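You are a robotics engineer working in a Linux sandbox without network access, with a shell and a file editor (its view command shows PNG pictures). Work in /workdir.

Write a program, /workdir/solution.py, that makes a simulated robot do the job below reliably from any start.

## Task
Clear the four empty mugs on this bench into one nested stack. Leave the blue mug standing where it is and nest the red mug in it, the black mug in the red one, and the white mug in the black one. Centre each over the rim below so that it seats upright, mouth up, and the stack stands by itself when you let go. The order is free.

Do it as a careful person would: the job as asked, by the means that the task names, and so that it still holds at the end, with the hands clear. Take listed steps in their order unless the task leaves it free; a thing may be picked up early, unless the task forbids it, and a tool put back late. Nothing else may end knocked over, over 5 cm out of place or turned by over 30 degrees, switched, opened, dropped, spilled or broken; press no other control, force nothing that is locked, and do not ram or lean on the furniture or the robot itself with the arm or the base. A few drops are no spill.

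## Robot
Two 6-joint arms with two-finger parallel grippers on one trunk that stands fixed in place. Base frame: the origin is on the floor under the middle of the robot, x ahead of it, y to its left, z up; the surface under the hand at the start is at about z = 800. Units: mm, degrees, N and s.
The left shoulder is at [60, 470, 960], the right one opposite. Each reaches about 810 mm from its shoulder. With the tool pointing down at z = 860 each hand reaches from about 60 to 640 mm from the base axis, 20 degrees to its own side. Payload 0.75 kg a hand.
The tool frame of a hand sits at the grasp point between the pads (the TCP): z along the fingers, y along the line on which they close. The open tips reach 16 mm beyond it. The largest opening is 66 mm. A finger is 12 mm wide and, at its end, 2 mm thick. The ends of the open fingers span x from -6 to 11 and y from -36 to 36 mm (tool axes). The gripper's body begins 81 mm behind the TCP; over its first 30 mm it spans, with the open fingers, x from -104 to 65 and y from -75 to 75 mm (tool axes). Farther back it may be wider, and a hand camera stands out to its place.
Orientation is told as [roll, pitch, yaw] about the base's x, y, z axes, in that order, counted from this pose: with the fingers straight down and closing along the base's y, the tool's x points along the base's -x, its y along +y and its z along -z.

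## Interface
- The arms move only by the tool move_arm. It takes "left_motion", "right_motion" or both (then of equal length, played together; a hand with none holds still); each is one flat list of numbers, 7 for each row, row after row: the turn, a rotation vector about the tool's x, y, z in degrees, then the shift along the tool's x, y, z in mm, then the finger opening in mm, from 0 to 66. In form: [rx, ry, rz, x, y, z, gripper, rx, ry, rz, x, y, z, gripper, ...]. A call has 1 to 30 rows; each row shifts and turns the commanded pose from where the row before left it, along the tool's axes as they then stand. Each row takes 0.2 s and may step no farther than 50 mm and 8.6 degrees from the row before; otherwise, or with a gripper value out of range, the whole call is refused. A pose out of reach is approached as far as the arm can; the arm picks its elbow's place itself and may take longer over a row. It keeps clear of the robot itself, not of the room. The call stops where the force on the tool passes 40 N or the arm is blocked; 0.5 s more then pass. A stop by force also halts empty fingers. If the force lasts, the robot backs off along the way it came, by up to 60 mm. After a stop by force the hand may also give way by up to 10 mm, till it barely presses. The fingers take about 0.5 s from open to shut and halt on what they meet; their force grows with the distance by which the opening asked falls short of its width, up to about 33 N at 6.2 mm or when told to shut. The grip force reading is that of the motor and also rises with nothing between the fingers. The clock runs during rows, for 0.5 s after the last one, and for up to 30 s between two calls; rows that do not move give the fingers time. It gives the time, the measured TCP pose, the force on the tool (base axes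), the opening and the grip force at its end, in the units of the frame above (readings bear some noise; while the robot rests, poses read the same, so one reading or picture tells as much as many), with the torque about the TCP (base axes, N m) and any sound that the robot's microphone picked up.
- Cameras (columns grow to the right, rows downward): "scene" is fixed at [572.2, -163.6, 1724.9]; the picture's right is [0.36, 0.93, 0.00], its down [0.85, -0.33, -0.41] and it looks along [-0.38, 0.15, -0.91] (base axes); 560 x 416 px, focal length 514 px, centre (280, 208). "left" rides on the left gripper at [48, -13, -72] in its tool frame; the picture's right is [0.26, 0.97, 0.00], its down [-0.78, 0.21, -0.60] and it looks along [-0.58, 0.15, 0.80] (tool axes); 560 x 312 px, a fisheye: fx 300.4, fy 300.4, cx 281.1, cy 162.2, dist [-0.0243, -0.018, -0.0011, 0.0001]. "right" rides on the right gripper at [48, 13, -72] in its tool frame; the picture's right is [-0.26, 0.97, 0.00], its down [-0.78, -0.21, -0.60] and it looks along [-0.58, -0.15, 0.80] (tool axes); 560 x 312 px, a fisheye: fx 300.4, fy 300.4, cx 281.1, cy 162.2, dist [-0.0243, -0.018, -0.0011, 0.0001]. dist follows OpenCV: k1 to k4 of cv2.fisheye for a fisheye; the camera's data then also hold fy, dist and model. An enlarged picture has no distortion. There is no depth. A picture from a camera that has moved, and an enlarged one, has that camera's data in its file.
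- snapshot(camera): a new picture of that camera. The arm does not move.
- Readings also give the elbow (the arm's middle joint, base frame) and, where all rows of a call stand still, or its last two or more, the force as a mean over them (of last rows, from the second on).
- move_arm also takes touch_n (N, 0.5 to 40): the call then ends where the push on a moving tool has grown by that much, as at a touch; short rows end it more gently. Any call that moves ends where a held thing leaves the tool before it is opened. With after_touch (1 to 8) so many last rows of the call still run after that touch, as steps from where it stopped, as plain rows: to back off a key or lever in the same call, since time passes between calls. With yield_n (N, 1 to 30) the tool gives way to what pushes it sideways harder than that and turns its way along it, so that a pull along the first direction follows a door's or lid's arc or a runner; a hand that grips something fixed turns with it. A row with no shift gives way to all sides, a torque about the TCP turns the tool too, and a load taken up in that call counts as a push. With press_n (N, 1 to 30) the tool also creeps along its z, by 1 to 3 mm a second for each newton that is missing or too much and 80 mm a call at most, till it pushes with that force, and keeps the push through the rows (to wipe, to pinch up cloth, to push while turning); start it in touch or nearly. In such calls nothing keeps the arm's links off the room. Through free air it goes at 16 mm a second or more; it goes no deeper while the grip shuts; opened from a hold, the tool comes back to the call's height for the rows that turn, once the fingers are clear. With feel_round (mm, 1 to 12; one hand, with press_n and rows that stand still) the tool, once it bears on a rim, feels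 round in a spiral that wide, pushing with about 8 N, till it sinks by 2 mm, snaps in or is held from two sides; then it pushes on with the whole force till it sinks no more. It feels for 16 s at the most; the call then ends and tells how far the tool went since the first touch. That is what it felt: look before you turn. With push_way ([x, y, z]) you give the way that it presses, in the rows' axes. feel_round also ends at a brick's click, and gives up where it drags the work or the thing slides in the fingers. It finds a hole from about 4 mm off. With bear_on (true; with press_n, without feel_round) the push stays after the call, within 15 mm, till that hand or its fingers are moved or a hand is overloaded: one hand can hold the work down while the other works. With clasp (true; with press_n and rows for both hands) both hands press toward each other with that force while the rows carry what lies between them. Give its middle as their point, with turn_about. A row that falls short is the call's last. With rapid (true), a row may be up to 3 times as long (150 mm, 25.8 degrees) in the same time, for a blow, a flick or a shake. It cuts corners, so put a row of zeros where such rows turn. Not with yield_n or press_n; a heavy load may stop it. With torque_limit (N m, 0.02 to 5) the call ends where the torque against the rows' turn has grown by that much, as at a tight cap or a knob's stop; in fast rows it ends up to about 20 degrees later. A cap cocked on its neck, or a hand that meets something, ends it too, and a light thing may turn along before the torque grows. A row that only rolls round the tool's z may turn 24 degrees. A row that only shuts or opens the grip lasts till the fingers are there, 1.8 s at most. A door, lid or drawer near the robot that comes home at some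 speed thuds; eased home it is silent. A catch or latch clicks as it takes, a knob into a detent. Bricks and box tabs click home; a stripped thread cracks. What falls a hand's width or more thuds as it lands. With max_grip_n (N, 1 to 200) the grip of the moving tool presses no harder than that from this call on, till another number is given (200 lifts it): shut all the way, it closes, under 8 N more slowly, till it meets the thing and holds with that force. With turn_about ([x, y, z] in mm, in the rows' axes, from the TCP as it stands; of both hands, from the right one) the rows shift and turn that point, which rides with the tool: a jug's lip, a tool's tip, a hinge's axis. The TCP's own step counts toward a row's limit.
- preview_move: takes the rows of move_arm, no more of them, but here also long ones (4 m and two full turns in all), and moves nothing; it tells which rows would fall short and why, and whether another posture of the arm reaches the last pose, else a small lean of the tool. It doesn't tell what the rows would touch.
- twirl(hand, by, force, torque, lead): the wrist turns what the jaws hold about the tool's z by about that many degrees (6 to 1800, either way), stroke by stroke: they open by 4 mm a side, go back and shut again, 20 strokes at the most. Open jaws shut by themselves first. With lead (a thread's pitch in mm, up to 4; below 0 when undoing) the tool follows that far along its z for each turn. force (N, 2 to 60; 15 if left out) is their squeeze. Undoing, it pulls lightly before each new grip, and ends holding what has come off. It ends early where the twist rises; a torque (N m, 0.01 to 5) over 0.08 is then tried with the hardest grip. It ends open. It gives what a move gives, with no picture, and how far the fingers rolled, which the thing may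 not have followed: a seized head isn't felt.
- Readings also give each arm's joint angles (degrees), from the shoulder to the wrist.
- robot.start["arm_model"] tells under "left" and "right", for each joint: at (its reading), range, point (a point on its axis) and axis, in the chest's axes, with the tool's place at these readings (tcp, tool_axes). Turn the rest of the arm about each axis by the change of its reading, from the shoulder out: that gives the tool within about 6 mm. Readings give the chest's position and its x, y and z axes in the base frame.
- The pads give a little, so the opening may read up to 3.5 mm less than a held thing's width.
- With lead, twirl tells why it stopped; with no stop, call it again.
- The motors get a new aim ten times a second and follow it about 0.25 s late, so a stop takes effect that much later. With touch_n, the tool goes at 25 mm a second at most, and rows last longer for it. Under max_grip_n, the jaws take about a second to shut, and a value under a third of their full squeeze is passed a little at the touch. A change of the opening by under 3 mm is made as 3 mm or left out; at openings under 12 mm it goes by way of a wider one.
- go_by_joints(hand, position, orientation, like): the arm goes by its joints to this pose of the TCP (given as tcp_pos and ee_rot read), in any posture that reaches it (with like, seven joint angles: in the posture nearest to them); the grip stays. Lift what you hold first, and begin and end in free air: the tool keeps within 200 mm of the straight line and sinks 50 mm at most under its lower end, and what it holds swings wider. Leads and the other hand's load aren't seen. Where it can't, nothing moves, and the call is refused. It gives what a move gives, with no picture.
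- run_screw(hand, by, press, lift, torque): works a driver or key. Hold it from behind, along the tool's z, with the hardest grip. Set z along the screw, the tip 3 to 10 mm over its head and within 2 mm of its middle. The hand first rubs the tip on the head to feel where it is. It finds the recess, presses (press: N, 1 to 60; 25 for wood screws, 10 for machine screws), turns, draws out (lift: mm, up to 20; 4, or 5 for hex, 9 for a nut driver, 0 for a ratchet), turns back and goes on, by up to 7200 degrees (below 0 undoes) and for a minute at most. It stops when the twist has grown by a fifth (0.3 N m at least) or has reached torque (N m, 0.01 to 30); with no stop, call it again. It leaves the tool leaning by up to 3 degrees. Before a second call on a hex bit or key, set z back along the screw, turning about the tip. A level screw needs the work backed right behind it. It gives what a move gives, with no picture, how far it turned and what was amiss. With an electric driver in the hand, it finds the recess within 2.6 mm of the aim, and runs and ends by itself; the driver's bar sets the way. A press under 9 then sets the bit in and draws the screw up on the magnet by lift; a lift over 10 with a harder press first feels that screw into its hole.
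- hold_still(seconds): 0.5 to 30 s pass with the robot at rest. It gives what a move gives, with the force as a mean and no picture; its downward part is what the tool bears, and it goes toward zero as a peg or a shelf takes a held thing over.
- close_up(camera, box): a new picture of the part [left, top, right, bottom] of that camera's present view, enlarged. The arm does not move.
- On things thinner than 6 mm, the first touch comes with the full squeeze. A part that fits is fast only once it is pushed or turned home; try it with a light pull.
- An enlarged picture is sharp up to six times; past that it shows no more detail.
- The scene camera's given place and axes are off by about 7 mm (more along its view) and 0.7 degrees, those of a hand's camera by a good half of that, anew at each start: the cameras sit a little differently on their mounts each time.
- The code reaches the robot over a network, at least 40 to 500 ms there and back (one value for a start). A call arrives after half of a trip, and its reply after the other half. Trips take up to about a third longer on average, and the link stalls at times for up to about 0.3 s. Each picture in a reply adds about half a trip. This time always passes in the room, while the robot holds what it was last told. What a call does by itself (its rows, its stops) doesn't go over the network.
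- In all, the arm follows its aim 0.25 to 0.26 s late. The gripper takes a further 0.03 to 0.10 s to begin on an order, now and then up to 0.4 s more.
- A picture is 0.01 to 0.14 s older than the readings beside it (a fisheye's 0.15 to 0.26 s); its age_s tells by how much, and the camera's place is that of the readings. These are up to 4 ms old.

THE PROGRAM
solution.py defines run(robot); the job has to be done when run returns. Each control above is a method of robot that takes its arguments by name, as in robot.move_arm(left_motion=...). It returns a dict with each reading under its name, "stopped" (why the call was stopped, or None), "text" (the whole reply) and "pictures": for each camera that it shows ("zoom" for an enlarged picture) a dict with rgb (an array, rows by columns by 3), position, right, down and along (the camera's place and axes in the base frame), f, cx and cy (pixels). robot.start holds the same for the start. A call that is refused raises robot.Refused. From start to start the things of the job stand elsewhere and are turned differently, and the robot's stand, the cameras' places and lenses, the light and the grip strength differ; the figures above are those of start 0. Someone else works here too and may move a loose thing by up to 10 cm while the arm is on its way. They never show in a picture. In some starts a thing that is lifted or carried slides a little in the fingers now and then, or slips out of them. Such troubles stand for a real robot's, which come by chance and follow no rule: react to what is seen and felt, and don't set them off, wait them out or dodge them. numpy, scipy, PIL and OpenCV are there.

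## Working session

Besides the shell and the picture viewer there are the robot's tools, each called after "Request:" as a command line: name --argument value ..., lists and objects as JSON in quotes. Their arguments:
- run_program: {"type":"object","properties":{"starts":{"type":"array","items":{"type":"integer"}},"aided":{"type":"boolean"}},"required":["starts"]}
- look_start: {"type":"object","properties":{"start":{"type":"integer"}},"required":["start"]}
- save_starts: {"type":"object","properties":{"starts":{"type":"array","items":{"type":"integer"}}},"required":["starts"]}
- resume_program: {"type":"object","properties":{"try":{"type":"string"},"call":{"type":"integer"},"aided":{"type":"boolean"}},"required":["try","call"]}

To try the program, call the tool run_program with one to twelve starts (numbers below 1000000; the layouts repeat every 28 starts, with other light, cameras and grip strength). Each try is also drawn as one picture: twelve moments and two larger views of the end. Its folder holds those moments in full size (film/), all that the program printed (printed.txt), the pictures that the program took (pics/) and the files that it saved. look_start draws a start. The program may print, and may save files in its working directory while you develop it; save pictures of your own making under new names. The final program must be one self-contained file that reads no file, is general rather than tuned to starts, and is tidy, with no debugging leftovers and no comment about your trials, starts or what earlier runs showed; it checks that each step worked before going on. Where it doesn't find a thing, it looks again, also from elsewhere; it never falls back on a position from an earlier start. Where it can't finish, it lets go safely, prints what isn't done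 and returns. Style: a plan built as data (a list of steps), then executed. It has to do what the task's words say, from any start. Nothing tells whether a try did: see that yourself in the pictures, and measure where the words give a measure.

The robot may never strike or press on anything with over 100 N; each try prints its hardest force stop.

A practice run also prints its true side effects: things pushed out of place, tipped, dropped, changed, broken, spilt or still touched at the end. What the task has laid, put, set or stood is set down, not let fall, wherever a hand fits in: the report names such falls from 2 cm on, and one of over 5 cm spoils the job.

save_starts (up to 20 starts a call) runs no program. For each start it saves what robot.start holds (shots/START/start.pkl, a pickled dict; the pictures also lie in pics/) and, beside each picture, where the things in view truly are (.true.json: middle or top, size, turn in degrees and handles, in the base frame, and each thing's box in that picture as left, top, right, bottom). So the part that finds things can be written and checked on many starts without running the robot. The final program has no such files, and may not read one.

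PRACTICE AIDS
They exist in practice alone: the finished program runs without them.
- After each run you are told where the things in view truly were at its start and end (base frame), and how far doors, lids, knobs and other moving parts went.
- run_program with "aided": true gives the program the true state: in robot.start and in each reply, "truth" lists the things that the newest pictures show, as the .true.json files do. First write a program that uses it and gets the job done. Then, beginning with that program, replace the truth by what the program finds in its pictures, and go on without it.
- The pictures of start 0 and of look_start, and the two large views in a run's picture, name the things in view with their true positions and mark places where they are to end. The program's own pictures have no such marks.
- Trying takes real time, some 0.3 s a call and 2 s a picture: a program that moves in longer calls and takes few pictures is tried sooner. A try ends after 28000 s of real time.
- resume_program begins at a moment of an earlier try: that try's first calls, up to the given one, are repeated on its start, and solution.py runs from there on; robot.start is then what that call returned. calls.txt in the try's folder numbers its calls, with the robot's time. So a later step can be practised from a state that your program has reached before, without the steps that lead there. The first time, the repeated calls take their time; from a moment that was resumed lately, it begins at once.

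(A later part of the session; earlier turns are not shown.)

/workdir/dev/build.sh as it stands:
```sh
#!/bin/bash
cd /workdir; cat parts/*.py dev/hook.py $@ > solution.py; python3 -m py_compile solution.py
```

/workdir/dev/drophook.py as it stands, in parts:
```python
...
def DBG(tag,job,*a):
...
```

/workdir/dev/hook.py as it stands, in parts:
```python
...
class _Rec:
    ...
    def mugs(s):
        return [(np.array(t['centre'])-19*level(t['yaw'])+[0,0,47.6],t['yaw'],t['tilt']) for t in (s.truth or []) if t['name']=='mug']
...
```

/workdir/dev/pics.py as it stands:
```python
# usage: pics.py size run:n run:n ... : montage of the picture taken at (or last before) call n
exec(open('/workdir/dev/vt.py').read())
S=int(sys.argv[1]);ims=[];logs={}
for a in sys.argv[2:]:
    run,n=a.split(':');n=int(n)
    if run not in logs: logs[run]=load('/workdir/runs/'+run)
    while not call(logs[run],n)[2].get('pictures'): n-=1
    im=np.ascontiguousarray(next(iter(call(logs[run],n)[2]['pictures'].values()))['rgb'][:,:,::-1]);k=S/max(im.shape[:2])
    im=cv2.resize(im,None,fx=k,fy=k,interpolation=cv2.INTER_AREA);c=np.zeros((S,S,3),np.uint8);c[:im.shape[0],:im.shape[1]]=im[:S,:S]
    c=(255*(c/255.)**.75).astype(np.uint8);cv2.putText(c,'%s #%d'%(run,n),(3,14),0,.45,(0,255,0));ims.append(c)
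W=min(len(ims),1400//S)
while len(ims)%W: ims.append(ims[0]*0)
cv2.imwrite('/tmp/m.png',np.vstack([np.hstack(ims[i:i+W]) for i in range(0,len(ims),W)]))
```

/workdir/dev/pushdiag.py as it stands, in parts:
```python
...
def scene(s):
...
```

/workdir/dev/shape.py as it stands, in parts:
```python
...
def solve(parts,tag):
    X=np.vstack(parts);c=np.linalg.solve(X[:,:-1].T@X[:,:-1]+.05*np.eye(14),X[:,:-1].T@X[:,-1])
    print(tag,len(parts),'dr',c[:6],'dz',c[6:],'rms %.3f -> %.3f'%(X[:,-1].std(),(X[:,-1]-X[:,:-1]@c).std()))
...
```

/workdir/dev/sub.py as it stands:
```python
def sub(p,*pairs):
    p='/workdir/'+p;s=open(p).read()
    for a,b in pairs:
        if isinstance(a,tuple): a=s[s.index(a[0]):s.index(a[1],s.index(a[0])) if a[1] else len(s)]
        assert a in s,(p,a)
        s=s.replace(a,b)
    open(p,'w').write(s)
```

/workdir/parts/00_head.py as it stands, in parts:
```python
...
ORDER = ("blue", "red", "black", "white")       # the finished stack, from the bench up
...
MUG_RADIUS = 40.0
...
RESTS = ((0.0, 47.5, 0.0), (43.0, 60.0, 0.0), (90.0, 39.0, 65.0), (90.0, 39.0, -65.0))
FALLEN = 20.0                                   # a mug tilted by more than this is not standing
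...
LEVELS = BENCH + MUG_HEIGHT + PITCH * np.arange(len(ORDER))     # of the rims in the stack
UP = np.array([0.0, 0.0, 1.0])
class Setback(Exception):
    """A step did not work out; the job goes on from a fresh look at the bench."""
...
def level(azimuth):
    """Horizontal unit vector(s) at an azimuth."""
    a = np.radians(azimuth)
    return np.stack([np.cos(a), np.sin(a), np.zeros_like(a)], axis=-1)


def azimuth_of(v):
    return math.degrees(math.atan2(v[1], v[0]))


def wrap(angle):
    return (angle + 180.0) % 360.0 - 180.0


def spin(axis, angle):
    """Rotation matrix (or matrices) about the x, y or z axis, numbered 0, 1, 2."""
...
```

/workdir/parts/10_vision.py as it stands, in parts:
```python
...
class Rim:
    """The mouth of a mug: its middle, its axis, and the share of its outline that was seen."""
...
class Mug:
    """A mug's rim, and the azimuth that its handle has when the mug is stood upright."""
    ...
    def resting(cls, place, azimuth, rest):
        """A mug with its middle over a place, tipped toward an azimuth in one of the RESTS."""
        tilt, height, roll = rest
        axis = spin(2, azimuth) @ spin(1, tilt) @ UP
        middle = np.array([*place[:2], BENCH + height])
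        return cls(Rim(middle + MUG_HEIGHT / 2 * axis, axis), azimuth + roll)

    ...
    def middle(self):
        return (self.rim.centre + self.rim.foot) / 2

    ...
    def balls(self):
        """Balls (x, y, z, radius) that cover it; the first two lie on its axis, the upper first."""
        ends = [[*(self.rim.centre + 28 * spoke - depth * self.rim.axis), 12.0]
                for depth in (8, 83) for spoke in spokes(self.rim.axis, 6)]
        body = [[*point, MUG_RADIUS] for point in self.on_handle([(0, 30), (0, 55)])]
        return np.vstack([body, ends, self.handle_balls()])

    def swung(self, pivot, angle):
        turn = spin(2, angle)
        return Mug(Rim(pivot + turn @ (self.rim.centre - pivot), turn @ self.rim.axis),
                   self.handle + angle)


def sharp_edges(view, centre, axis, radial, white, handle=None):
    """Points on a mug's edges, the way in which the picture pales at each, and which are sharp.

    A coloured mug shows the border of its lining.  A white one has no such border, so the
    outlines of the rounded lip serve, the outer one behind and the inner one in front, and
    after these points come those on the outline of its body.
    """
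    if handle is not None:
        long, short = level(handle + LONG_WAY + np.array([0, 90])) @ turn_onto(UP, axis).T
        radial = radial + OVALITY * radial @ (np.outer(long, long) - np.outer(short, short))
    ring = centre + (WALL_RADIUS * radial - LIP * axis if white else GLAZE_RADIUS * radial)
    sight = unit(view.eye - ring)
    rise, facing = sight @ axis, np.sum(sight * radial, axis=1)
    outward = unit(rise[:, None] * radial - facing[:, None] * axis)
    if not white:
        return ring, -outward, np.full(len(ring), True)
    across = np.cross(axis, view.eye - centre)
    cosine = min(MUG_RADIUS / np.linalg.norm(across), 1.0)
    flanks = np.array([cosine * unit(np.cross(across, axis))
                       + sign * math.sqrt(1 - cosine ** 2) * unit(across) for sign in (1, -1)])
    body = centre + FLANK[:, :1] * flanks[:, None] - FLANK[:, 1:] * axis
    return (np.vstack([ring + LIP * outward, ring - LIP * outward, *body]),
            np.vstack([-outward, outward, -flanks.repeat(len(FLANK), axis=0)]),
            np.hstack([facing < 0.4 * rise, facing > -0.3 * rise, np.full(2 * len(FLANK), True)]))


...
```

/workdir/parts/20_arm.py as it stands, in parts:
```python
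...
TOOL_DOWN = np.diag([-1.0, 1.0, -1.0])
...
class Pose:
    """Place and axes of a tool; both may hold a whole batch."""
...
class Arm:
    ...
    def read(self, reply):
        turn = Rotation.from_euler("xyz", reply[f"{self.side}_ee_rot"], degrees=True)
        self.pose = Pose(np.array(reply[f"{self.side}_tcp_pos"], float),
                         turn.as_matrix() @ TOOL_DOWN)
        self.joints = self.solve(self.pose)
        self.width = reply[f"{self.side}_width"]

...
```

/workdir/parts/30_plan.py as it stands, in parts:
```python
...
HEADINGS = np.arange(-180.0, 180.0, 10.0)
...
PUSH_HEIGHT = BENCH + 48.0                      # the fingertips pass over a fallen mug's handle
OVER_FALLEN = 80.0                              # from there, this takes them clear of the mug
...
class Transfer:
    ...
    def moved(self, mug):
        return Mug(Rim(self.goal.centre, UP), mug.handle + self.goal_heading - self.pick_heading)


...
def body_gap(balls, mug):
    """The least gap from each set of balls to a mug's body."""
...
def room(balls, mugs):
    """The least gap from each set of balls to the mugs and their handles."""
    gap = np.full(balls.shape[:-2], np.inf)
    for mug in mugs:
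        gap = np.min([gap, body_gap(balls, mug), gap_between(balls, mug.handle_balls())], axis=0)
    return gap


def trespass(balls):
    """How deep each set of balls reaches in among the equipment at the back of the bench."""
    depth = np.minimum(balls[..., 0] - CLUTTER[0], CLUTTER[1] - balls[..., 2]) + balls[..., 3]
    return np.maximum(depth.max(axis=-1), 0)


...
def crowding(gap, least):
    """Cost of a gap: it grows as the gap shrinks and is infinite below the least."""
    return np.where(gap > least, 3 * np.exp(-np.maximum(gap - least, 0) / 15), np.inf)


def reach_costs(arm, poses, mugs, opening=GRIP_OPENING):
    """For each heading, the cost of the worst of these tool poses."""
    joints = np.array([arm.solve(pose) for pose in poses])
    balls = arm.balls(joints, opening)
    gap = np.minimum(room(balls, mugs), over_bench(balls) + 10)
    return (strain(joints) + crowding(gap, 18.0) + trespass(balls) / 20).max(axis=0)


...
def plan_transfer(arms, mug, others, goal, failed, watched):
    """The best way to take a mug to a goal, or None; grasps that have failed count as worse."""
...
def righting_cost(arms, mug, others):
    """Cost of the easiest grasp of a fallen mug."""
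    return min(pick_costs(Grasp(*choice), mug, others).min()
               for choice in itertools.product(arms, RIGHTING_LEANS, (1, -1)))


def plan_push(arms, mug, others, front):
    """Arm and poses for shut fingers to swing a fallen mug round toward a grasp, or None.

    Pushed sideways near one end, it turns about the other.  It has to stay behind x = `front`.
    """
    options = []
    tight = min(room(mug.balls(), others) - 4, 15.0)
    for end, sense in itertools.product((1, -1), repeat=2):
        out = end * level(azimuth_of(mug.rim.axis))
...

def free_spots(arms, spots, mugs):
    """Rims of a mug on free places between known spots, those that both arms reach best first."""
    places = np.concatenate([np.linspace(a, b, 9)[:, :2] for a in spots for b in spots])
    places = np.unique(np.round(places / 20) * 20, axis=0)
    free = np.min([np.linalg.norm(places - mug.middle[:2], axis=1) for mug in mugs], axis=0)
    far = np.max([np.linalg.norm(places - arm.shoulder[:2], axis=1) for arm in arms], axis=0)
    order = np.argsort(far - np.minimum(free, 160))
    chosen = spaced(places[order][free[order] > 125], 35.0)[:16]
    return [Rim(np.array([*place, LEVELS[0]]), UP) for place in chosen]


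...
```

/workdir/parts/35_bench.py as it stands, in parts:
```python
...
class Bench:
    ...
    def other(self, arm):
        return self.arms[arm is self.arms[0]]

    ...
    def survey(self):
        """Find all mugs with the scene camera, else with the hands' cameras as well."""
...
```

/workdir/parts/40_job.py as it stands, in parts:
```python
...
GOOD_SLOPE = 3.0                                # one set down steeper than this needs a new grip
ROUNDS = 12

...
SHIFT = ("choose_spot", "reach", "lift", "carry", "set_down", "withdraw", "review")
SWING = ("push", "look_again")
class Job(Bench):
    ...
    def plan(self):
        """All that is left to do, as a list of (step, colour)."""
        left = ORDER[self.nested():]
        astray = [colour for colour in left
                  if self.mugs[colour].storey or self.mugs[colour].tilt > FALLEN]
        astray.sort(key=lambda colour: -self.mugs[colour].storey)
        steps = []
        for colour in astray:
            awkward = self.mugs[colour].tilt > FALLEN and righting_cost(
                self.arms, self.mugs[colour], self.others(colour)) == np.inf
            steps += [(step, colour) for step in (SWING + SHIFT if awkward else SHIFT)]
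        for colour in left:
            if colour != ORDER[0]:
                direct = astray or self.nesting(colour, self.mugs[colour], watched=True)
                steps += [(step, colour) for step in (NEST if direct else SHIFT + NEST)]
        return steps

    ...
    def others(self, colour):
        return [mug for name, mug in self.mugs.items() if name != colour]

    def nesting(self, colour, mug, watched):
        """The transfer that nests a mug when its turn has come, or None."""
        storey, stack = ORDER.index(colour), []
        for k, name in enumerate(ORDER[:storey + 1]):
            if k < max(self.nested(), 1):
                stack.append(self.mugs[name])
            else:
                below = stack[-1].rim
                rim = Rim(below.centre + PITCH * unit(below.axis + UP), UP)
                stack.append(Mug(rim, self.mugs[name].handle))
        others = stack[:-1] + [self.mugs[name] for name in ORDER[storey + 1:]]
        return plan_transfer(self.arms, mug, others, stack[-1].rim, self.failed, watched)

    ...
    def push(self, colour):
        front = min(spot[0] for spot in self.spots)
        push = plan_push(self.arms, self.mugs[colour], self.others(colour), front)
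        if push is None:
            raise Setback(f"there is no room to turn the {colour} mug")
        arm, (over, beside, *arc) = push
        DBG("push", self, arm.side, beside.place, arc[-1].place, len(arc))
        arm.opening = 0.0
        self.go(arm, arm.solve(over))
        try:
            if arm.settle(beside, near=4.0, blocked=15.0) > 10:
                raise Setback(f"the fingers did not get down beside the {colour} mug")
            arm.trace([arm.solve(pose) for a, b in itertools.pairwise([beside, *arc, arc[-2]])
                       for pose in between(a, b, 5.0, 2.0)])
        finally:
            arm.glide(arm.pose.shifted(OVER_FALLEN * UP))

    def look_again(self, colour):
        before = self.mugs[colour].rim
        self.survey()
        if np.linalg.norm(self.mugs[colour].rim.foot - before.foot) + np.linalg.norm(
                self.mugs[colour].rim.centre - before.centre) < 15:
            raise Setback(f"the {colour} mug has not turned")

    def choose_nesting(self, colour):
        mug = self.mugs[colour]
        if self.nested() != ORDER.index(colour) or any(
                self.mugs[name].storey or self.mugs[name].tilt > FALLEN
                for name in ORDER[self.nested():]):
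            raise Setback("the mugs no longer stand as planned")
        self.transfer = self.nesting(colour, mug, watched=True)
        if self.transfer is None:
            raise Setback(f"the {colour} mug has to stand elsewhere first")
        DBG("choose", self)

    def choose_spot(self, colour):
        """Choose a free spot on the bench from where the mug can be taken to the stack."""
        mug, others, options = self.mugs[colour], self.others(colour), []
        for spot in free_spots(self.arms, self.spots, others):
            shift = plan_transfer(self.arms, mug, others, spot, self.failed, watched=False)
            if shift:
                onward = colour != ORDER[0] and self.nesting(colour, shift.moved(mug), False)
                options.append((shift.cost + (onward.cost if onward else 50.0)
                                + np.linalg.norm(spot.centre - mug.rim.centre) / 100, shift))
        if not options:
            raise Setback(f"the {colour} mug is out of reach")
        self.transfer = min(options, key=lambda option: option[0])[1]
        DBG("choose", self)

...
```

```bash
cd /workdir; for s in 026_start11 026_start21; do echo == $s; grep "DROP\|survey\|push\|choose" runs/$s/dbg.txt | sed -E 's/survey.*(red [^t]*t[0-9]+).*  T:/survey \1 T:/; s/ +/ /g' | cut -c1-130; done
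```

```text
== 026_start11
 8 8.3 survey red [421 312 895] h154 t0 T:(426 322 894 t0) (406 -38 894 t0) (494 100 894 t0) (478 -290 894 t0)
 8 8.3 choose left 35.0 1 -90.0 -40.0 goal [403.4 -45.4 985.5] cost7.3
 18 31.2 DROP 277
 39 50.3 survey red [379 199 839] h-153 t90 T:(378 252 878 t89)
 39 50.3 choose left -45.0 -1 160.0 80.0 goal [420. 260. 895.] cost7.4
 79 123.0 survey red [422 249 895] h146 t0 T:(421 249 894 t0)
 79 123.0 choose left 35.0 1 -90.0 -50.0 goal [408.8 -36.6 985.5] cost7.1
 92 156.6 DROP 267
111 183.9 survey red [357 157 839] h-176 t90 T:(372 202 878 t89)
111 183.9 choose left 45.0 1 -50.0 -100.0 goal [420. 260. 895.] cost4.9
141 243.0 survey red [421 253 895] h152 t0 T:(417 254 894 t0)
141 243.0 choose left 35.0 1 -100.0 -50.0 goal [411.5 -36.6 985.5] cost7.2
== 026_start21
 7 9.0 survey red [446 221 895] h238 t0 T:(449 216 894 t0) (364 -60 894 t0) (531 11 894 t0) (480 -231 894 t0)
 7 9.0 choose left 35.0 1 -80.0 -50.0 goal [360.8 -56. 985.5] cost6.9
 17 35.4 DROP 258
 35 55.5 survey red [427 156 895] h-104 t43 T:(441 189 892 t41)
 35 55.5 choose left 25.0 1 -30.0 -80.0 goal [420. 160. 895.] cost2.2
 66 103.4 survey red [413 149 895] h200 t0 T:(416 150 894 t0)
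 66 103.4 choose left 35.0 1 -90.0 -50.0 goal [360.8 -62.6 985.5] cost7.0
 76 135.1 DROP 248
 93 154.7 survey red [368 37 839] h-178 t90 T:(392 80 878 t89)
 93 154.7 push left [329.9 133.9 848. ] [437.9 92.5 848. ] 6 
111 191.0 survey red [376 39 839] h-235 t90 T:(427 46 878 t89)
111 191.0 choose left -30.0 -1 80.0 -150.0 goal [400. 120. 895.] cost8.3
141 263.9 survey red [422 144 895] h266 t0 T:(426 145 894 t0)
141 263.9 choose left 35.0 1 20.0 -50.0 goal [360.4 -62.6 985.5] cost7.0
```

```bash
cd /workdir; sh dev/build.sh
```

```text
(no output)
```

Request:
run_program --starts '[22,2,15,27]' --aided true

```text
start 22: the program ran to its end; ended at 305 s after 185 calls; force stops 0; side effects: none; picture: runs/027_start22/film.png
truly, at the start (base frame, mm): mug middle [335.0, 197.0, 847.0], turned 43.0 degrees; mug middle [295.0, -56.0, 847.0], turned -123.0 degrees; mug middle [442.0, -70.0, 847.0], turned 55.0 degrees; mug middle [434.0, -308.0, 847.0], turned -133.0 degrees; rehearsal cassette middle [557.0, -200.0, 805.0], turned -89.0 degrees; blue second plug middle [552.0, 158.0, 807.0], turned 0.0 degrees; old drive middle [607.0, -360.0, 873.0], turned -90.0 degrees; blue patch lead middle [590.0, 13.0, 804.0]; blank cassette middle [647.0, -210.0, 805.0], turned -86.0 degrees; session bench purple drawer middle [406.0, -30.0, 678.0], slid to 0.0 (shut 0.0, open 340.0)
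truly, at the end (base frame, mm): mug middle [290.0, -31.0, 939.0], turned 145.0 degrees; mug middle [295.0, -56.0, 847.0], turned -123.0 degrees; mug middle [322.0, -43.0, 1030.0], turned 4.0 degrees; mug middle [286.0, -44.0, 1121.0], turned 177.0 degrees; red foam windscreen middle [552.0, -475.0, 835.0]
truly, parts that move: session bench purple drawer slides from 0 (shut) to 340 (open) mm: 0 at the start, 0 to 0 on the way, 0 at the end; session bench black drawer slides from 0 (shut) to 340 (open) mm: 0 at the start, 0 to 0 on the way, 0 at the end; lead tester power switch turns from 0 (shut) to 50 (open) degrees: -0 at the start, -0 to -0 on the way, -0 at the end; television remote mute button slides from 0 (shut) to 3 (open) mm: -0 at the start, -0 to -0 on the way, -0 at the end; television remote source button slides from 0 (shut) to 3 (open) mm: -0 at the start, -0 to -0 on the way, -0 at the end; television remote power button slides from 0 (shut) to 3 (open) mm: -0 at the start, -0 to -0 on the way, -0 at the end
The four mugs stand in one stack.

start 2: the program ran to its end; ended at 652 s after 366 calls; force stops 1, the hardest at 40 N; side effects: mug2 tipped; picture: runs/027_start2/film.png
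truly, at the start (base frame, mm): mug middle [359.0, 204.0, 847.0], turned -30.0 degrees; mug middle [379.0, 30.0, 847.0], turned 17.0 degrees; mug middle [523.0, 24.0, 847.0], turned 92.0 degrees; mug middle [453.0, -200.0, 847.0], turned 26.0 degrees; blue second plug middle [602.0, 208.0, 807.0], turned 0.0 degrees; blue first plug middle [677.0, 218.0, 807.0], turned 0.0 degrees; blue patch lead middle [640.0, 63.0, 804.0]; rehearsal cassette middle [607.0, -150.0, 805.0], turned -89.0 degrees; microphone lead middle [639.0, 431.0, 805.0]
truly, at the end (base frame, mm): mug middle [363.0, 8.0, 939.0], turned -83.0 degrees; mug middle [378.0, 31.0, 847.0], turned 18.0 degrees; mug middle [358.0, 44.0, 1030.0], turned 98.0 degrees; mug middle [525.0, 2.0, 831.0], turned 95.0 degrees
truly, parts that move: session bench purple drawer slides from 0 (shut) to 340 (open) mm: 0 at the start, 0 to 0 on the way, 0 at the end; session bench black drawer slides from 0 (shut) to 340 (open) mm: 0 at the start, 0 to 0 on the way, 0 at the end; lead tester power switch turns from 0 (shut) to 50 (open) degrees: -0 at the start, -0 to -0 on the way, -0 at the end; lead tester test button slides from 0 (shut) to 3 (open) mm: -0 at the start, -0 to -0 on the way, -0 at the end; session bench grey drawer slides from 0 (shut) to 340 (open) mm: 0 at the start, 0 to 0 on the way, 0 at the end; television remote mute button slides from 0 (shut) to 3 (open) mm: -0 at the start, -0 to -0 on the way, -0 at the end
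Setback: the white mug has to stand elsewhere first.
Setback: the white mug has to stand elsewhere first.
Setback: the left arm was stopped (stopped in row 7 (left hand): the held thing left the tool; the commanded pose is now the measured one).
Setback: the white mug is out of reach.
Setback: the white mug is out of reach.
Setback: the white mug is out of reach.
Setback: the white mug is out of reach.
Setback: the white mug is out of reach.
Setback: the white mug is out of reach.
Setback: the white mug is out of reach.
Setback: the white mug is out of reach.
Setback: the white mug is out of reach.
Not done, or not seen to be: the white mug in the stack.

start 15: the program ran to its end; ended at 291 s after 170 calls; force stops 0; side effects: none; picture: runs/027_start15/film.png
truly, at the start (base frame, mm): mug middle [440.0, 143.0, 847.0], turned 145.0 degrees; mug middle [368.0, -32.0, 847.0], turned -115.0 degrees; mug middle [518.0, -37.0, 847.0], turned -99.0 degrees; mug middle [443.0, -208.0, 847.0], turned 1.0 degrees; blue second plug middle [602.0, 158.0, 807.0], turned 0.0 degrees; rehearsal cassette middle [607.0, -200.0, 805.0], turned -89.0 degrees
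truly, at the end (base frame, mm): mug middle [358.0, -20.0, 938.0], turned -167.0 degrees; mug middle [368.0, -32.0, 847.0], turned -115.0 degrees; mug middle [375.0, -38.0, 1030.0], turned -82.0 degrees; mug middle [388.0, -32.0, 1121.0], turned -30.0 degrees
truly, parts that move: session bench purple drawer slides from 0 (shut) to 340 (open) mm: 0 at the start, 0 to 0 on the way, 0 at the end; lead tester test button slides from 0 (shut) to 3 (open) mm: -0 at the start, -0 to -0 on the way, -0 at the end; session bench black drawer slides from 0 (shut) to 340 (open) mm: 0 at the start, 0 to 0 on the way, 0 at the end; lead tester power switch turns from 0 (shut) to 50 (open) degrees: -0 at the start, -0 to -0 on the way, -0 at the end
The four mugs stand in one stack.

start 27: the program ran to its end; ended at 302 s after 196 calls; force stops 0; side effects: none; picture: runs/027_start27/film.png
truly, at the start (base frame, mm): mug middle [327.0, 281.0, 847.0], turned -28.0 degrees; mug middle [340.0, 63.0, 847.0], turned 27.0 degrees; mug middle [467.0, -3.0, 847.0], turned 92.0 degrees; mug middle [380.0, -195.0, 847.0], turned -4.0 degrees; blue second plug middle [552.0, 208.0, 807.0], turned 0.0 degrees; blue first plug middle [627.0, 218.0, 807.0], turned 0.0 degrees; rehearsal cassette middle [557.0, -150.0, 805.0], turned -89.0 degrees; blue patch lead middle [590.0, 63.0, 804.0]; microphone lead middle [589.0, 431.0, 805.0]; session bench purple drawer middle [406.0, 20.0, 678.0], slid to 0.0 (shut 0.0, open 340.0); red second plug middle [682.0, 208.0, 807.0], turned 0.0 degrees
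truly, at the end (base frame, mm): mug middle [319.0, 38.0, 939.0], turned -107.0 degrees; mug middle [340.0, 63.0, 847.0], turned 27.0 degrees; mug middle [334.0, 70.0, 1030.0], turned 55.0 degrees; mug middle [339.0, 49.0, 1122.0], turned -28.0 degrees; red foam windscreen middle [552.0, -425.0, 835.0]
truly, parts that move: session bench purple drawer slides from 0 (shut) to 340 (open) mm: 0 at the start, 0 to 0 on the way, 0 at the end; television remote mute button slides from 0 (shut) to 3 (open) mm: -0 at the start, -0 to -0 on the way, -0 at the end; session bench black drawer slides from 0 (shut) to 340 (open) mm: 0 at the start, 0 to 0 on the way, 0 at the end; green microphone end plug release tab turns from 0 (shut) to 9 (open) degrees: -0 at the start, -0 to -0 on the way, -0 at the end; lead tester power switch turns from 0 (shut) to 50 (open) degrees: -0 at the start, -0 to -0 on the way, -0 at the end; session bench grey drawer slides from 0 (shut) to 340 (open) mm: 0 at the start, 0 to 0 on the way, 0 at the end
The four mugs stand in one stack.
```

```bash
cd /workdir; grep -v "poised\|ring\|approach\|down\|shut\| rest" runs/027_start2/dbg.txt | sed -E 's/ +/ /g; s/\[ /[/g' | awk '/ seat /{l=$0;next} l{print l;l=""} {print}' | cut -c1-190 | head -52
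```

```text
 7 8.1 survey blue [358 6 895] h16 t0 red [343 194 895] h328 t0 black [519 -14 895] h90 t0 white [430 -228 895] h26 t0 T:(342 213 894 t0) (360 24 894 t0) (523 5 894 t0) (435 -208 894 t0)
 7 8.1 choose left 15.0 1 30.0 -30.0 goal [358. 6.2 985.5] cost6.2
 18 39.4 lifted tcp [330.8 253.3 917.3] w3.8 F[3. -4. -10.]
 19 45.3 carried err [-0.7 -0.9 -5. ] tcp [326. 130.6 1013.5] w3.6 F[-9. 11. -6.]
 25 55.4 watch seen1.00 1.00 [351.8 29.3 903.6] [351.9 29.7 903.2] [1.4 -1.9] [1.3 -1.9]
 34 67.2 seat off [-0.1 0.5 0.6] tilt [0. -0.2] seen0.68 tcp [382.7 57.4 975.8] w3.6 F[3. -2. 5.] T:(362 24 987 t1) (360 24 895 t0)
 35 69.7 opened 0 tcp [382.5 57.4 975.4] w15.6 F[3. -4. 2.]
 39 74.8 seat off [0.7 0.6 -0.7] tilt [-0.6 0.6] seen0.96 tcp [383.1 55.3 1039.8] w29.6 F[-12. 18. -8.] 
 53 88.2 survey red [358 20 986] h276 t0 black [520 -2 895] h90 t0 white [431 -216 895] h26 t0 
 53 88.2 choose right 35.0 -1 30.0 40.0 goal [357.8 20.9 1076. ] cost9.2
 64 116.6 lifted tcp [548.1 -24.1 922.9] w6.1 F[17. 16. -7.]
 65 123.3 carried err [-1.1 -4.9 3.8] tcp [334.2 -88. 1114.3] w6.0 F[12. 17. 6.]
 71 133.2 watch seen1.00 1.00 [355.5 27.1 984.9] [355.5 27. 984.3] [0.7 0.5] [0.7 0.4]
 80 145.2 seat off [-0.2 1.3 1.5] tilt [-0.1 -0.3] seen0.76 tcp [383.8 0.1 1070.4] w5.9 F[2. 6. 8.] T:(362 26 986 t1) (361 26 1077 t0)
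 81 147.3 opened 0 tcp [384.3 0.6 1066.9] w15.8 F[1. 5. 5.]
 85 151.8 seat off [0. 1.6 1.4] tilt [-0.1 -0.6] seen0.97 tcp [384.1 -1. 1132.9] w29.8 F[-13. -24. -16.] 
 99 165.6 survey black [359 28 1076] h96 t0 white [432 -211 895] h26 t0 
 99 165.6 SETBACK the white mug has to stand elsewhere first 
102 165.6 survey black [359 28 1076] h96 t0 white [432 -211 895] h26 t0 
102 165.6 choose right 25.0 -1 -40.0 10.0 goal [500. -40. 895.] cost3.4
113 196.3 lifted tcp [408.9 -240.8 911. ] w5.8 F[1. 0. -14.]
114 201.8 carried err [-0.8 -0.1 -5.6] tcp [511. -74.7 909.4] w5.8 F[-20. -21. -6.]
115 202.9 step 26.399999999999977 tcp [511.6 -77.9 897.3] w5.8 F[22. 24. -4.]
116 204.1 step 14.299999999999955 tcp [511.6 -74.3 891. ] w5.8 F[-4. -5. 1.]
117 205.4 step 8.0 tcp [513. -73.3 887.8] w5.6 F[5. 6. 7.]
118 206.5 step 4.7999999999999545 tcp [512.5 -74.2 886.5] w5.5 F[1. 4. 10.]
134 216.2 survey black [359 28 1076] h96 t0 white [503 -40 895] h70 t0 T:(505 -38 894 t0)
134 216.2 SETBACK the white mug has to stand elsewhere first 
137 216.2 survey black [359 28 1076] h96 t0 white [503 -40 895] h70 t0 
137 216.2 choose right 35.0 -1 40.0 20.0 goal [520. -0. 895.] cost5.9
151 252.0 lifted tcp [537. -63.1 924.4] w6.0 F[8. 7. -8.]
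152 256.4 carried err [1.1 -2. -7.2] tcp [539.1 -35.4 908.2] w5.9 F[-24. -25. -6.]
153 257.7 step 24.825000000000045 tcp [537.1 -32.9 904.6] w5.9 F[-10. -10. -3.]
154 258.8 step 21.225000000000023 tcp [537.2 -31.4 898. ] w5.9 F[5. 6. 2.]
155 259.9 step 14.625 tcp [538. -33.2 894.4] w5.9 F[-17. -14. 0.]
156 261.0 step 11.024999999999977 tcp [539.3 -33.3 893.9] w5.9 F[-2. -2. 6.]
167 270.3 survey black [360 28 1076] h96 t0 white [517 -10 895] h44 t0 T:(518 -7 894 t0)
167 270.3 choose left 45.0 -1 -100.0 -80.0 goal [359.5 27.1 1166.5] cost13.2
178 295.1 lifted tcp [485.2 -7.4 924.5] w5.8 F[4. -3. -11.]
179 299.5 SETBACK the left arm was stopped (stopped in row 7 (left hand): the held thing left the tool; the commanded pose is now the measured one) tcp [464.5 82.8 1026. ] w0.0 F[4. -3. 1.]
190 309.6 survey black [361 28 1076] h98 t0 white [552 -72 839] h29 t90 T:(360 26 986 t1) (359 25 894 t0) (360 25 1077 t0) (511 -43 878 t89)
190 309.6 push right [493.2 -119.6 848. ] [562.9 -27.3 848. ] 6 
203 345.4 survey black [361 28 1076] h98 t0 white [571 22 839] h89 t90 T:(529 2 878 t89)
203 345.4 SETBACK the white mug is out of reach 
210 345.4 survey black [361 28 1076] h98 t0 white [571 22 839] h89 t90 
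210 345.4 push left [522.7 80.1 848. ] [562.1 32. 848. ] 3 
223 382.7 survey black [361 28 1076] h98 t0 white [581 -21 839] h61 t90 T:(534 -16 878 t89)
223 382.7 SETBACK the white mug is out of reach 
231 382.7 survey black [361 28 1076] h98 t0 white [581 -21 839] h61 t90 
231 382.7 push right [555.9 -92.5 848. ] [576.4 -33.8 848. ] 3 
244 422.6 survey black [361 28 1076] h98 t0 white [583 14 839] h82 t90 T:(538 0 878 t89)
244 422.6 SETBACK the white mug is out of reach 
```

```bash
cd /workdir; grep "survey\|push\| rest" runs/027_start2/dbg.txt | sed -E 's/ +/ /g; s/\[ /[/g; s/([0-9]\.[0-9]{2})[0-9]+/\1/g' | tail -22 | cut -c1-150; python dev/pics.py 460 027_start2:182 027_start2:188 027_start2:201
```

```text
334 576.7 rest [520.9 -14.2 839. ] 90.0 -34.00 0.81 
335 576.7 rest [520.9 -13.5 839. ] 90.0 -34.00 0.82 
335 576.7 survey black [361 28 1076] h98 t0 white [560 -40 839] h30 t90 
335 576.7 push right [502.5 -89.2 848. ] [549.6 -48.6 848. ] 3 
344 612.9 rest [530.5 0.8 839. ] 90.0 -14.00 0.84 
345 612.9 rest [530.4 1.6 839. ] 90.0 -15.00 0.83 
346 612.9 rest [529.7 0.9 839. ] 90.0 -15.00 0.82 
347 612.9 rest [530.2 0.7 839. ] 90.0 -15.00 0.84 
348 612.9 rest [529.9 0.8 839. ] 90.0 -14.00 0.84 
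348 612.9 survey black [361 28 1076] h98 t0 white [576 -12 839] h49 t90 T:(530 1 878 t89)
351 612.9 rest [530.5 0.8 839. ] 90.0 -14.00 0.83 
352 612.9 rest [530.4 1.6 839. ] 90.0 -15.00 0.83 
353 612.9 rest [529.7 0.9 839. ] 90.0 -15.00 0.82 
354 612.9 rest [530.2 0.7 839. ] 90.0 -15.00 0.84 
355 612.9 rest [529.9 0.8 839. ] 90.0 -14.00 0.84 
355 612.9 survey black [361 28 1076] h98 t0 white [576 -12 839] h49 t90 
355 612.9 push left [523. 78.2 848. ] [491.7 24.6 848. ] 3 
363 647.6 rest [525.9 -17.3 839. ] 90.0 4.00 0.81 
364 647.6 rest [524.4 -17.3 839. ] 90.0 4.00 0.80 
365 647.6 rest [525.2 -18. 839. ] 90.0 4.00 0.81 
366 647.6 rest [525.1 -17.3 839. ] 90.0 5.00 0.81 
366 647.6 survey black [361 28 1076] h98 t0 white [573 -14 839] h69 t90 T:(526 -16 878 t89)
```

View /tmp/m.png

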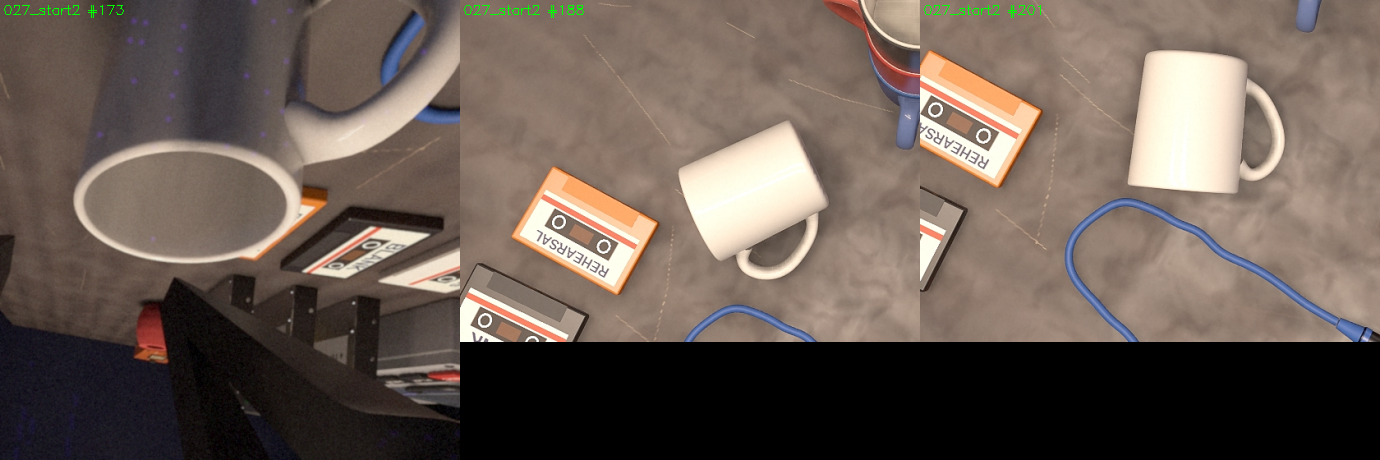

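```bash
cd /workdir; cat > /tmp/e.py <<'E'
exec(open('/workdir/dev/sub.py').read())
sub('parts/30_plan.py',
(("def plan_push(","def free_spots"),'''def swings(arms, mug, others, front):
    """The pushes by which shut fingers can swing a fallen mug: cost, outcome, arm and poses.

    Pushed sideways near one end, it turns about the other.  It has to stay behind x = `front`.
    """
    tight = min(room(mug.balls(), others) - 4, 12.0)
    for end, sense in itertools.product((1, -1), repeat=2):
        out = end * level(azimuth_of(mug.rim.axis))
        way = sense * np.cross(UP, out)
        pivot = np.array([*mug.middle[:2], PUSH_HEIGHT]) - 30 * out
        lever = 57 * out - (MUG_RADIUS + 8) * way
        places = [pivot + lever - 25 * way + OVER_FALLEN * UP, pivot + lever - 25 * way]
        leans = np.repeat([0.0, 20.0, 35.0], len(HEADINGS))
        axes = spin(2, np.tile(HEADINGS, 3)) @ spin(1, -leans) @ TOOL_DOWN
        costs = np.array([reach_costs(arm, [Pose(place, axes) for place in places], others, 0.0)
                          + crowding(body_gap(arm.balls(arm.solve(Pose(places[1], axes)), 0.0),
                                              mug), 10.0) for arm in arms])
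        for angle in sense * np.arange(0.0, 91.0, 15.0):
            swung = mug.swung(pivot, angle)
            places.append(pivot + spin(2, angle) @ lever)
            ends = [Pose(places[-1] + rise * UP, axes) for rise in (0.0, OVER_FALLEN)]
            costs = np.maximum(costs, [reach_costs(arm, ends, others, 0.0) for arm in arms])
            if (costs.min() == np.inf or room(swung.balls(), others) < tight
                    or trespass(swung.balls()) > max(trespass(mug.balls()) + 10, 30)
                    or swung.middle[0] < min(front, mug.middle[0] - 5)):
                break
            if abs(angle) >= 30:
                k, j = np.unravel_index(np.argmin(costs + leans / 20), costs.shape)
                yield (costs[k, j] + abs(angle) / 45, swung, arms[k],
                       [Pose(place, axes[j]) for place in places])


def plan_push(arms, mug, others, front):
    """Arm and poses of the first of the fewest pushes that make a fallen mug graspable, or None."""
    states, tried = [(0.0, mug, None)], [mug]
    for _ in range(6):
        reached = [(cost + more, swung, first or push) for cost, state, first in states
                   for more, swung, *push in swings(arms, state, others, front)]
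        states, options = [], []
        for cost, swung, first in sorted(reached, key=lambda state: state[0]):
            if len(states) < 20 and all(swung.distance(other) > 28 for other in tried):
                tried.append(swung)
                states.append((cost, swung, first))
                grasps = [righting_cost(arms, swung.swung(swung.middle, by), others)
                          for by in (-10, 10)]
                if min(grasps) < np.inf:
                    options.append((cost + np.minimum(grasps, 25).mean(), first))
        if options:
            return min(options, key=lambda option: option[0])[1]
    return None


'''))
sub('parts/10_vision.py',
("    def swung(self, pivot, angle):",'''    def distance(self, other):
        """How far its two ends lie from those of another mug, taken together."""
        return (np.linalg.norm(self.rim.centre - other.rim.centre)
                + np.linalg.norm(self.rim.foot - other.rim.foot))

    def swung(self, pivot, angle):'''))
sub('parts/40_job.py',
("front = min(spot[0] for spot in self.spots)","front = min(spot[0] for spot in self.spots) - 25"),
(("        before = self.mugs[colour].rim\n        self.survey()","            raise Setback(f\"the {colour} mug has not turned"),'''        before = self.mugs[colour]
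        self.survey()
        if self.mugs[colour].distance(before) < 15:
'''),
(("        mug, others, options = self.mugs[colour], self.others(colour), []","        DBG(\"choose\", self)\n\n    def reach"),'''        mug, others, options = self.mugs[colour], self.others(colour), []
        for spot in free_spots(self.arms, self.spots, others):
            shift = plan_transfer(self.arms, mug, others, spot, self.failed, watched=False)
            if shift:
                onward = colour != ORDER[0] and self.nesting(colour, shift.moved(mug))
                options.append((shift.cost + (onward.cost if onward else 50.0)
                                + np.linalg.norm(spot.centre - mug.rim.centre) / 100, shift))
        if not options:
            raise Setback(f"the {colour} mug is out of reach")
        self.transfer = min(options, key=lambda option: option[0])[1]
'''),
("def nesting(self, colour, mug, watched):","def nesting(self, colour, mug):"),
("stack[-1].rim, self.failed, watched)","stack[-1].rim, self.failed, watched=True)"),
("self.nesting(colour, self.mugs[colour], watched=True)","self.nesting(colour, self.mugs[colour])"),
("self.nesting(colour, mug, watched=True)","self.nesting(colour, mug)"))
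E
python /tmp/e.py; sh dev/build.sh
cat > dev/pushtest.py <<'E'
exec(open('/workdir/dev/pushdiag.py').read().split("if __name__")[0])
from multiprocessing import Pool
def one(s):
    job,c,m,O,front,b=scene(s if s>=0 else 2);rng=np.random.default_rng(abs(s))
    if s<0: m=Mug.resting(np.array([514,-44.]),-36,RESTS[2]);O=[Mug(Rim(np.array([360,27,z]),UP),h) for z,h in zip(LEVELS,(16,276,96))]
    o='%d %s %s az%d gap%d'%(s,c,m.middle[:2].astype(int),azimuth_of(m.rim.axis),room(m.balls(),O));t0=time.time()
    for n in range(8):
        rc=righting_cost(job.arms,m,O)
        if np.isfinite(rc): return n,o+' ok %.0f %.0fs'%(rc,time.time()-t0)
        p=plan_push(job.arms,m,O,front-25)
        if p is None: return -1,o+' NOPUSH %.0fs'%(time.time()-t0)
        P=[q.place for q in p[1][2:]];ang=wrap(azimuth_of(P[2]-P[1])-azimuth_of(P[1]-P[0]));pv=P[0][:2]+np.linalg.solve(np.eye(2)-spin(2,ang)[:2,:2],(P[1]-P[0])[:2])
        m=m.swung(np.array([*(pv+rng.normal(0,4,2)),0]),ang*(len(P)-1)*rng.uniform(.78,1.02));o+=' > %s%d'%(p[0].side[0],round(ang*(len(P)-1)))
    return -2,o+' STUCK'
with Pool(2) as P: R=P.map(one,range(int(sys.argv[1]),int(sys.argv[2])),1)
print(np.unique([r[0] for r in R],return_counts=True));print('\n'.join(r[1] for r in R if r[0] not in(0,1)))
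E
export OMP_NUM_THREADS=1 OPENBLAS_NUM_THREADS=1; time timeout 570 python dev/pushtest.py -1 70
```

```text
(array([-1,  0,  1,  2,  3]), array([13, 38, 15,  3,  2]))
-1 white [514 -44] az-36 gap63 > r90 > r-60 > l-30 ok 10 2s
1 black [473  -3] az152 gap26 NOPUSH 0s
9 black [428 -49] az157 gap11 > r30 > r-60 ok 2 2s
18 white [ 388 -197] az9 gap36 NOPUSH 0s
19 black [437 -33] az-101 gap33 NOPUSH 0s
20 white [ 373 -180] az35 gap16 NOPUSH 0s
25 black [ 417 -126] az69 gap6 NOPUSH 0s
28 black [ 427 -117] az118 gap1 > r-30 NOPUSH 0s
38 red [375 180] az-59 gap34 NOPUSH 0s
40 black [393  12] az-96 gap12 > l-90 > l-30 > l-30 ok 4 2s
43 black [451 -58] az80 gap1 NOPUSH 0s
44 white [ 440 -259] az58 gap20 > r90 > r90 ok 1 4s
49 red [486 143] az-123 gap27 > l30 > l-30 NOPUSH 1s
50 white [ 342 -142] az23 gap17 NOPUSH 0s
52 white [ 371 -143] az143 gap8 NOPUSH 0s
58 black [508  15] az-26 gap26 > l-30 NOPUSH 1s
63 black [495  85] az-3 gap57 NOPUSH 1s
68 black [442 -49] az-110 gap47 > r60 > l30 ok 6 1s
real	0m38.591s
user	1m9.379s
sys	0m6.012s
```

```bash
cd /workdir; cp parts/30_plan.py /tmp/30_plan_swing.py; cat > /tmp/e.py <<'E'
exec(open('/workdir/dev/sub.py').read())
sub('parts/30_plan.py',
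(("def swings(","def plan_push"),'''def pushes(arms, mug, others, front):
    """The ways for shut fingers to push a fallen mug: cost, outcome, arm and poses of each.

    Pushed sideways near one end, it swings about the other; pushed on an end, it slides.
    It has to stay behind x = `front`.
    """
    tight = min(room(mug.balls(), others) - 4, 12.0)
    leans = np.repeat([0.0, 20.0, 35.0], len(HEADINGS))
    axes = spin(2, np.tile(HEADINGS, 3)) @ spin(1, -leans) @ TOOL_DOWN
    for end, sense in itertools.product((1, -1), (1, -1, 0)):
        out = end * level(azimuth_of(mug.rim.axis))
        way = sense * np.cross(UP, out) if sense else -out
        pivot = np.array([*mug.middle[:2], PUSH_HEIGHT]) - 30 * out
        lever = 57 * out - (MUG_RADIUS + 8) * way if sense else 86 * out
        places = [pivot + lever - 25 * way + rise * UP for rise in (OVER_FALLEN, 0.0)]
        over, beside = (Pose(place, axes) for place in places)
        costs = np.array([reach_costs(arm, [over, beside], others, 0.0) + crowding(
            body_gap(arm.balls(arm.solve(beside), 0.0), mug), 10.0 if sense else 20.0)
            for arm in arms])
        for stroke in np.arange(0.0, 91.0, 15.0):
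            slide = stroke * way * (sense == 0)
            pushed = mug.pushed(pivot, sense * stroke, slide)
            places.append(pivot + spin(2, sense * stroke) @ lever + slide)
            ends = [Pose(places[-1] + rise * UP, axes) for rise in (0.0, OVER_FALLEN)]
            costs = np.maximum(costs, [reach_costs(arm, ends, others, 0.0) for arm in arms])
            if (costs.min() == np.inf or room(pushed.balls(), others) < tight
                    or trespass(pushed.balls()) > max(trespass(mug.balls()) + 10, 30)
                    or pushed.middle[0] < min(front, mug.middle[0] - 5)):
                break
            if stroke >= 30:
                k, j = np.unravel_index(np.argmin(costs + leans / 20), costs.shape)
                yield (costs[k, j] + stroke / 45, pushed, arms[k],
                       [Pose(place, axes[j]) for place in places])


'''),
("swings(arms, state","pushes(arms, state"),("swung.swung(swung.middle, by)","pushed.pushed(pushed.middle, by)"),("swung","pushed"))
sub('parts/10_vision.py',
(("    def swung(self, pivot, angle):","\n\ndef sharp_edges"),'''    def pushed(self, pivot, angle, slide=0.0):
        turn = spin(2, angle)
        return Mug(Rim(pivot + turn @ (self.rim.centre - pivot) + slide, turn @ self.rim.axis),
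                   self.handle + angle)
'''))
sub('dev/pushtest.py',("pv=P[0][:2]","\n        if abs(ang)<1: m=m.pushed(m.middle,rng.normal(0,8),(P[-1]-P[0])*rng.uniform(.8,1.1));o+=' > %ss%d'%(p[0].side[0],np.linalg.norm(P[-1]-P[0]));continue\n        pv=P[0][:2]"),("m.swung","m.pushed"))
E
python /tmp/e.py; sh dev/build.sh
export OMP_NUM_THREADS=1 OPENBLAS_NUM_THREADS=1; time timeout 570 python dev/pushtest.py -1 70
```

```text
(array([-1,  0,  1,  2,  3]), array([10, 38, 18,  3,  2]))
-1 white [514 -44] az-36 gap63 > r90 > r-60 > l-30 ok 10 2s
1 black [473  -3] az152 gap26 NOPUSH 0s
9 black [428 -49] az157 gap11 > r30 > r-60 ok 2 2s
19 black [437 -33] az-101 gap33 NOPUSH 0s
25 black [ 417 -126] az69 gap6 NOPUSH 0s
28 black [ 427 -117] az118 gap1 > r-30 NOPUSH 0s
38 red [375 180] az-59 gap34 NOPUSH 1s
40 black [393  12] az-96 gap12 > l-90 > l-30 > l-30 ok 4 2s
43 black [451 -58] az80 gap1 NOPUSH 0s
44 white [ 440 -259] az58 gap20 > r90 > r90 ok 1 5s
50 white [ 342 -142] az23 gap17 NOPUSH 0s
52 white [ 371 -143] az143 gap8 NOPUSH 1s
58 black [508  15] az-26 gap26 > l-30 NOPUSH 1s
63 black [495  85] az-3 gap57 NOPUSH 1s
68 black [442 -49] az-110 gap47 > r60 > l30 ok 6 2s
real	0m44.673s
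user	1m21.794s
sys	0m5.888s
```

```bash
cd /workdir; cat > /tmp/e.py <<'E'
exec(open('/workdir/dev/sub.py').read())
sub('parts/30_plan.py',
('''    leans = np.repeat([0.0, 20.0, 35.0], len(HEADINGS))
    axes = spin(2, np.tile(HEADINGS, 3)) @ spin(1, -leans) @ TOOL_DOWN
''','''    headings, leans, twists = (v.ravel() for v in np.meshgrid(
        HEADINGS[::2], (5.0, 20.0, 35.0, 50.0), np.arange(0.0, 360.0, 60.0)))
    axes = spin(2, headings) @ spin(1, -leans) @ TOOL_DOWN @ spin(2, twists)
'''))
E
python /tmp/e.py; sh dev/build.sh
export OMP_NUM_THREADS=1 OPENBLAS_NUM_THREADS=1; time timeout 570 python dev/pushtest.py -1 70
```

```text
(array([-1,  0,  1,  2,  3]), array([ 8, 38, 20,  4,  1]))
1 black [473  -3] az152 gap26 NOPUSH 3s
9 black [428 -49] az157 gap11 > r30 > r-75 ok 1 4s
19 black [437 -33] az-101 gap33 NOPUSH 0s
25 black [ 417 -126] az69 gap6 NOPUSH 0s
28 black [ 427 -117] az118 gap1 > r-30 NOPUSH 1s
38 red [375 180] az-59 gap34 NOPUSH 2s
40 black [393  12] az-96 gap12 > rs30 > l30 ok 2 3s
43 black [451 -58] az80 gap1 NOPUSH 0s
44 white [ 440 -259] az58 gap20 > r75 > r60 ok 3 3s
50 white [ 342 -142] az23 gap17 > rs60 > r60 > r-90 ok 1 8s
52 white [ 371 -143] az143 gap8 NOPUSH 3s
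58 black [508  15] az-26 gap26 > l-30 NOPUSH 2s
68 black [442 -49] az-110 gap47 > r60 > l30 ok 6 4s
real	1m1.621s
user	1m53.925s
sys	0m7.046s
```

```bash
cd /workdir; cat > /tmp/e.py <<'E'
exec(open('/workdir/dev/sub.py').read())
sub('parts/40_job.py',
(("            awkward = self.mugs","        for colour in left:\n            if colour != ORDER[0]"),'''            mug = self.mugs[colour]
            if mug.tilt > FALLEN and righting_cost(self.arms, mug, self.others(colour)) == np.inf:
                return steps + [(step, colour) for step in SWING]
            steps += [(step, colour) for step in SHIFT]
'''),
('"""All that is left to do, as a list of (step, colour)."""','"""What is left to do, as a list of (step, colour); it ends early at a push."""'),
("ROUNDS = 12","ROUNDS = 14"))
E
python /tmp/e.py; sh dev/build.sh; cat > dev/lg.sh <<'E'
#!/bin/bash
# compact log
grep -v "poised\|ring\|approach\| down\| shut\| rest\|carried\| step" runs/$1/dbg.txt | sed -E 's/ +/ /g; s/\[ /[/g; s/([0-9]\.[0-9]{2})[0-9]+/\1/g' | awk '/ seat /{l=$0;next} l{print l;l=""} {print}' | cut -c1-${W:-170}
E
chmod +x dev/lg.sh; export OMP_NUM_THREADS=1; time python dev/plantest.py up 2 3 | tail -3
```

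```text
2  | l15+1 c6 f118/72 | r35-1 c10 f57/66 | SHIFT[500 -40] r25-1 c3 f103/65 | l45+1 c14 f50/71 gap[24 78] 31s
real	0m32.827s
user	0m28.767s
sys	0m3.954s
```

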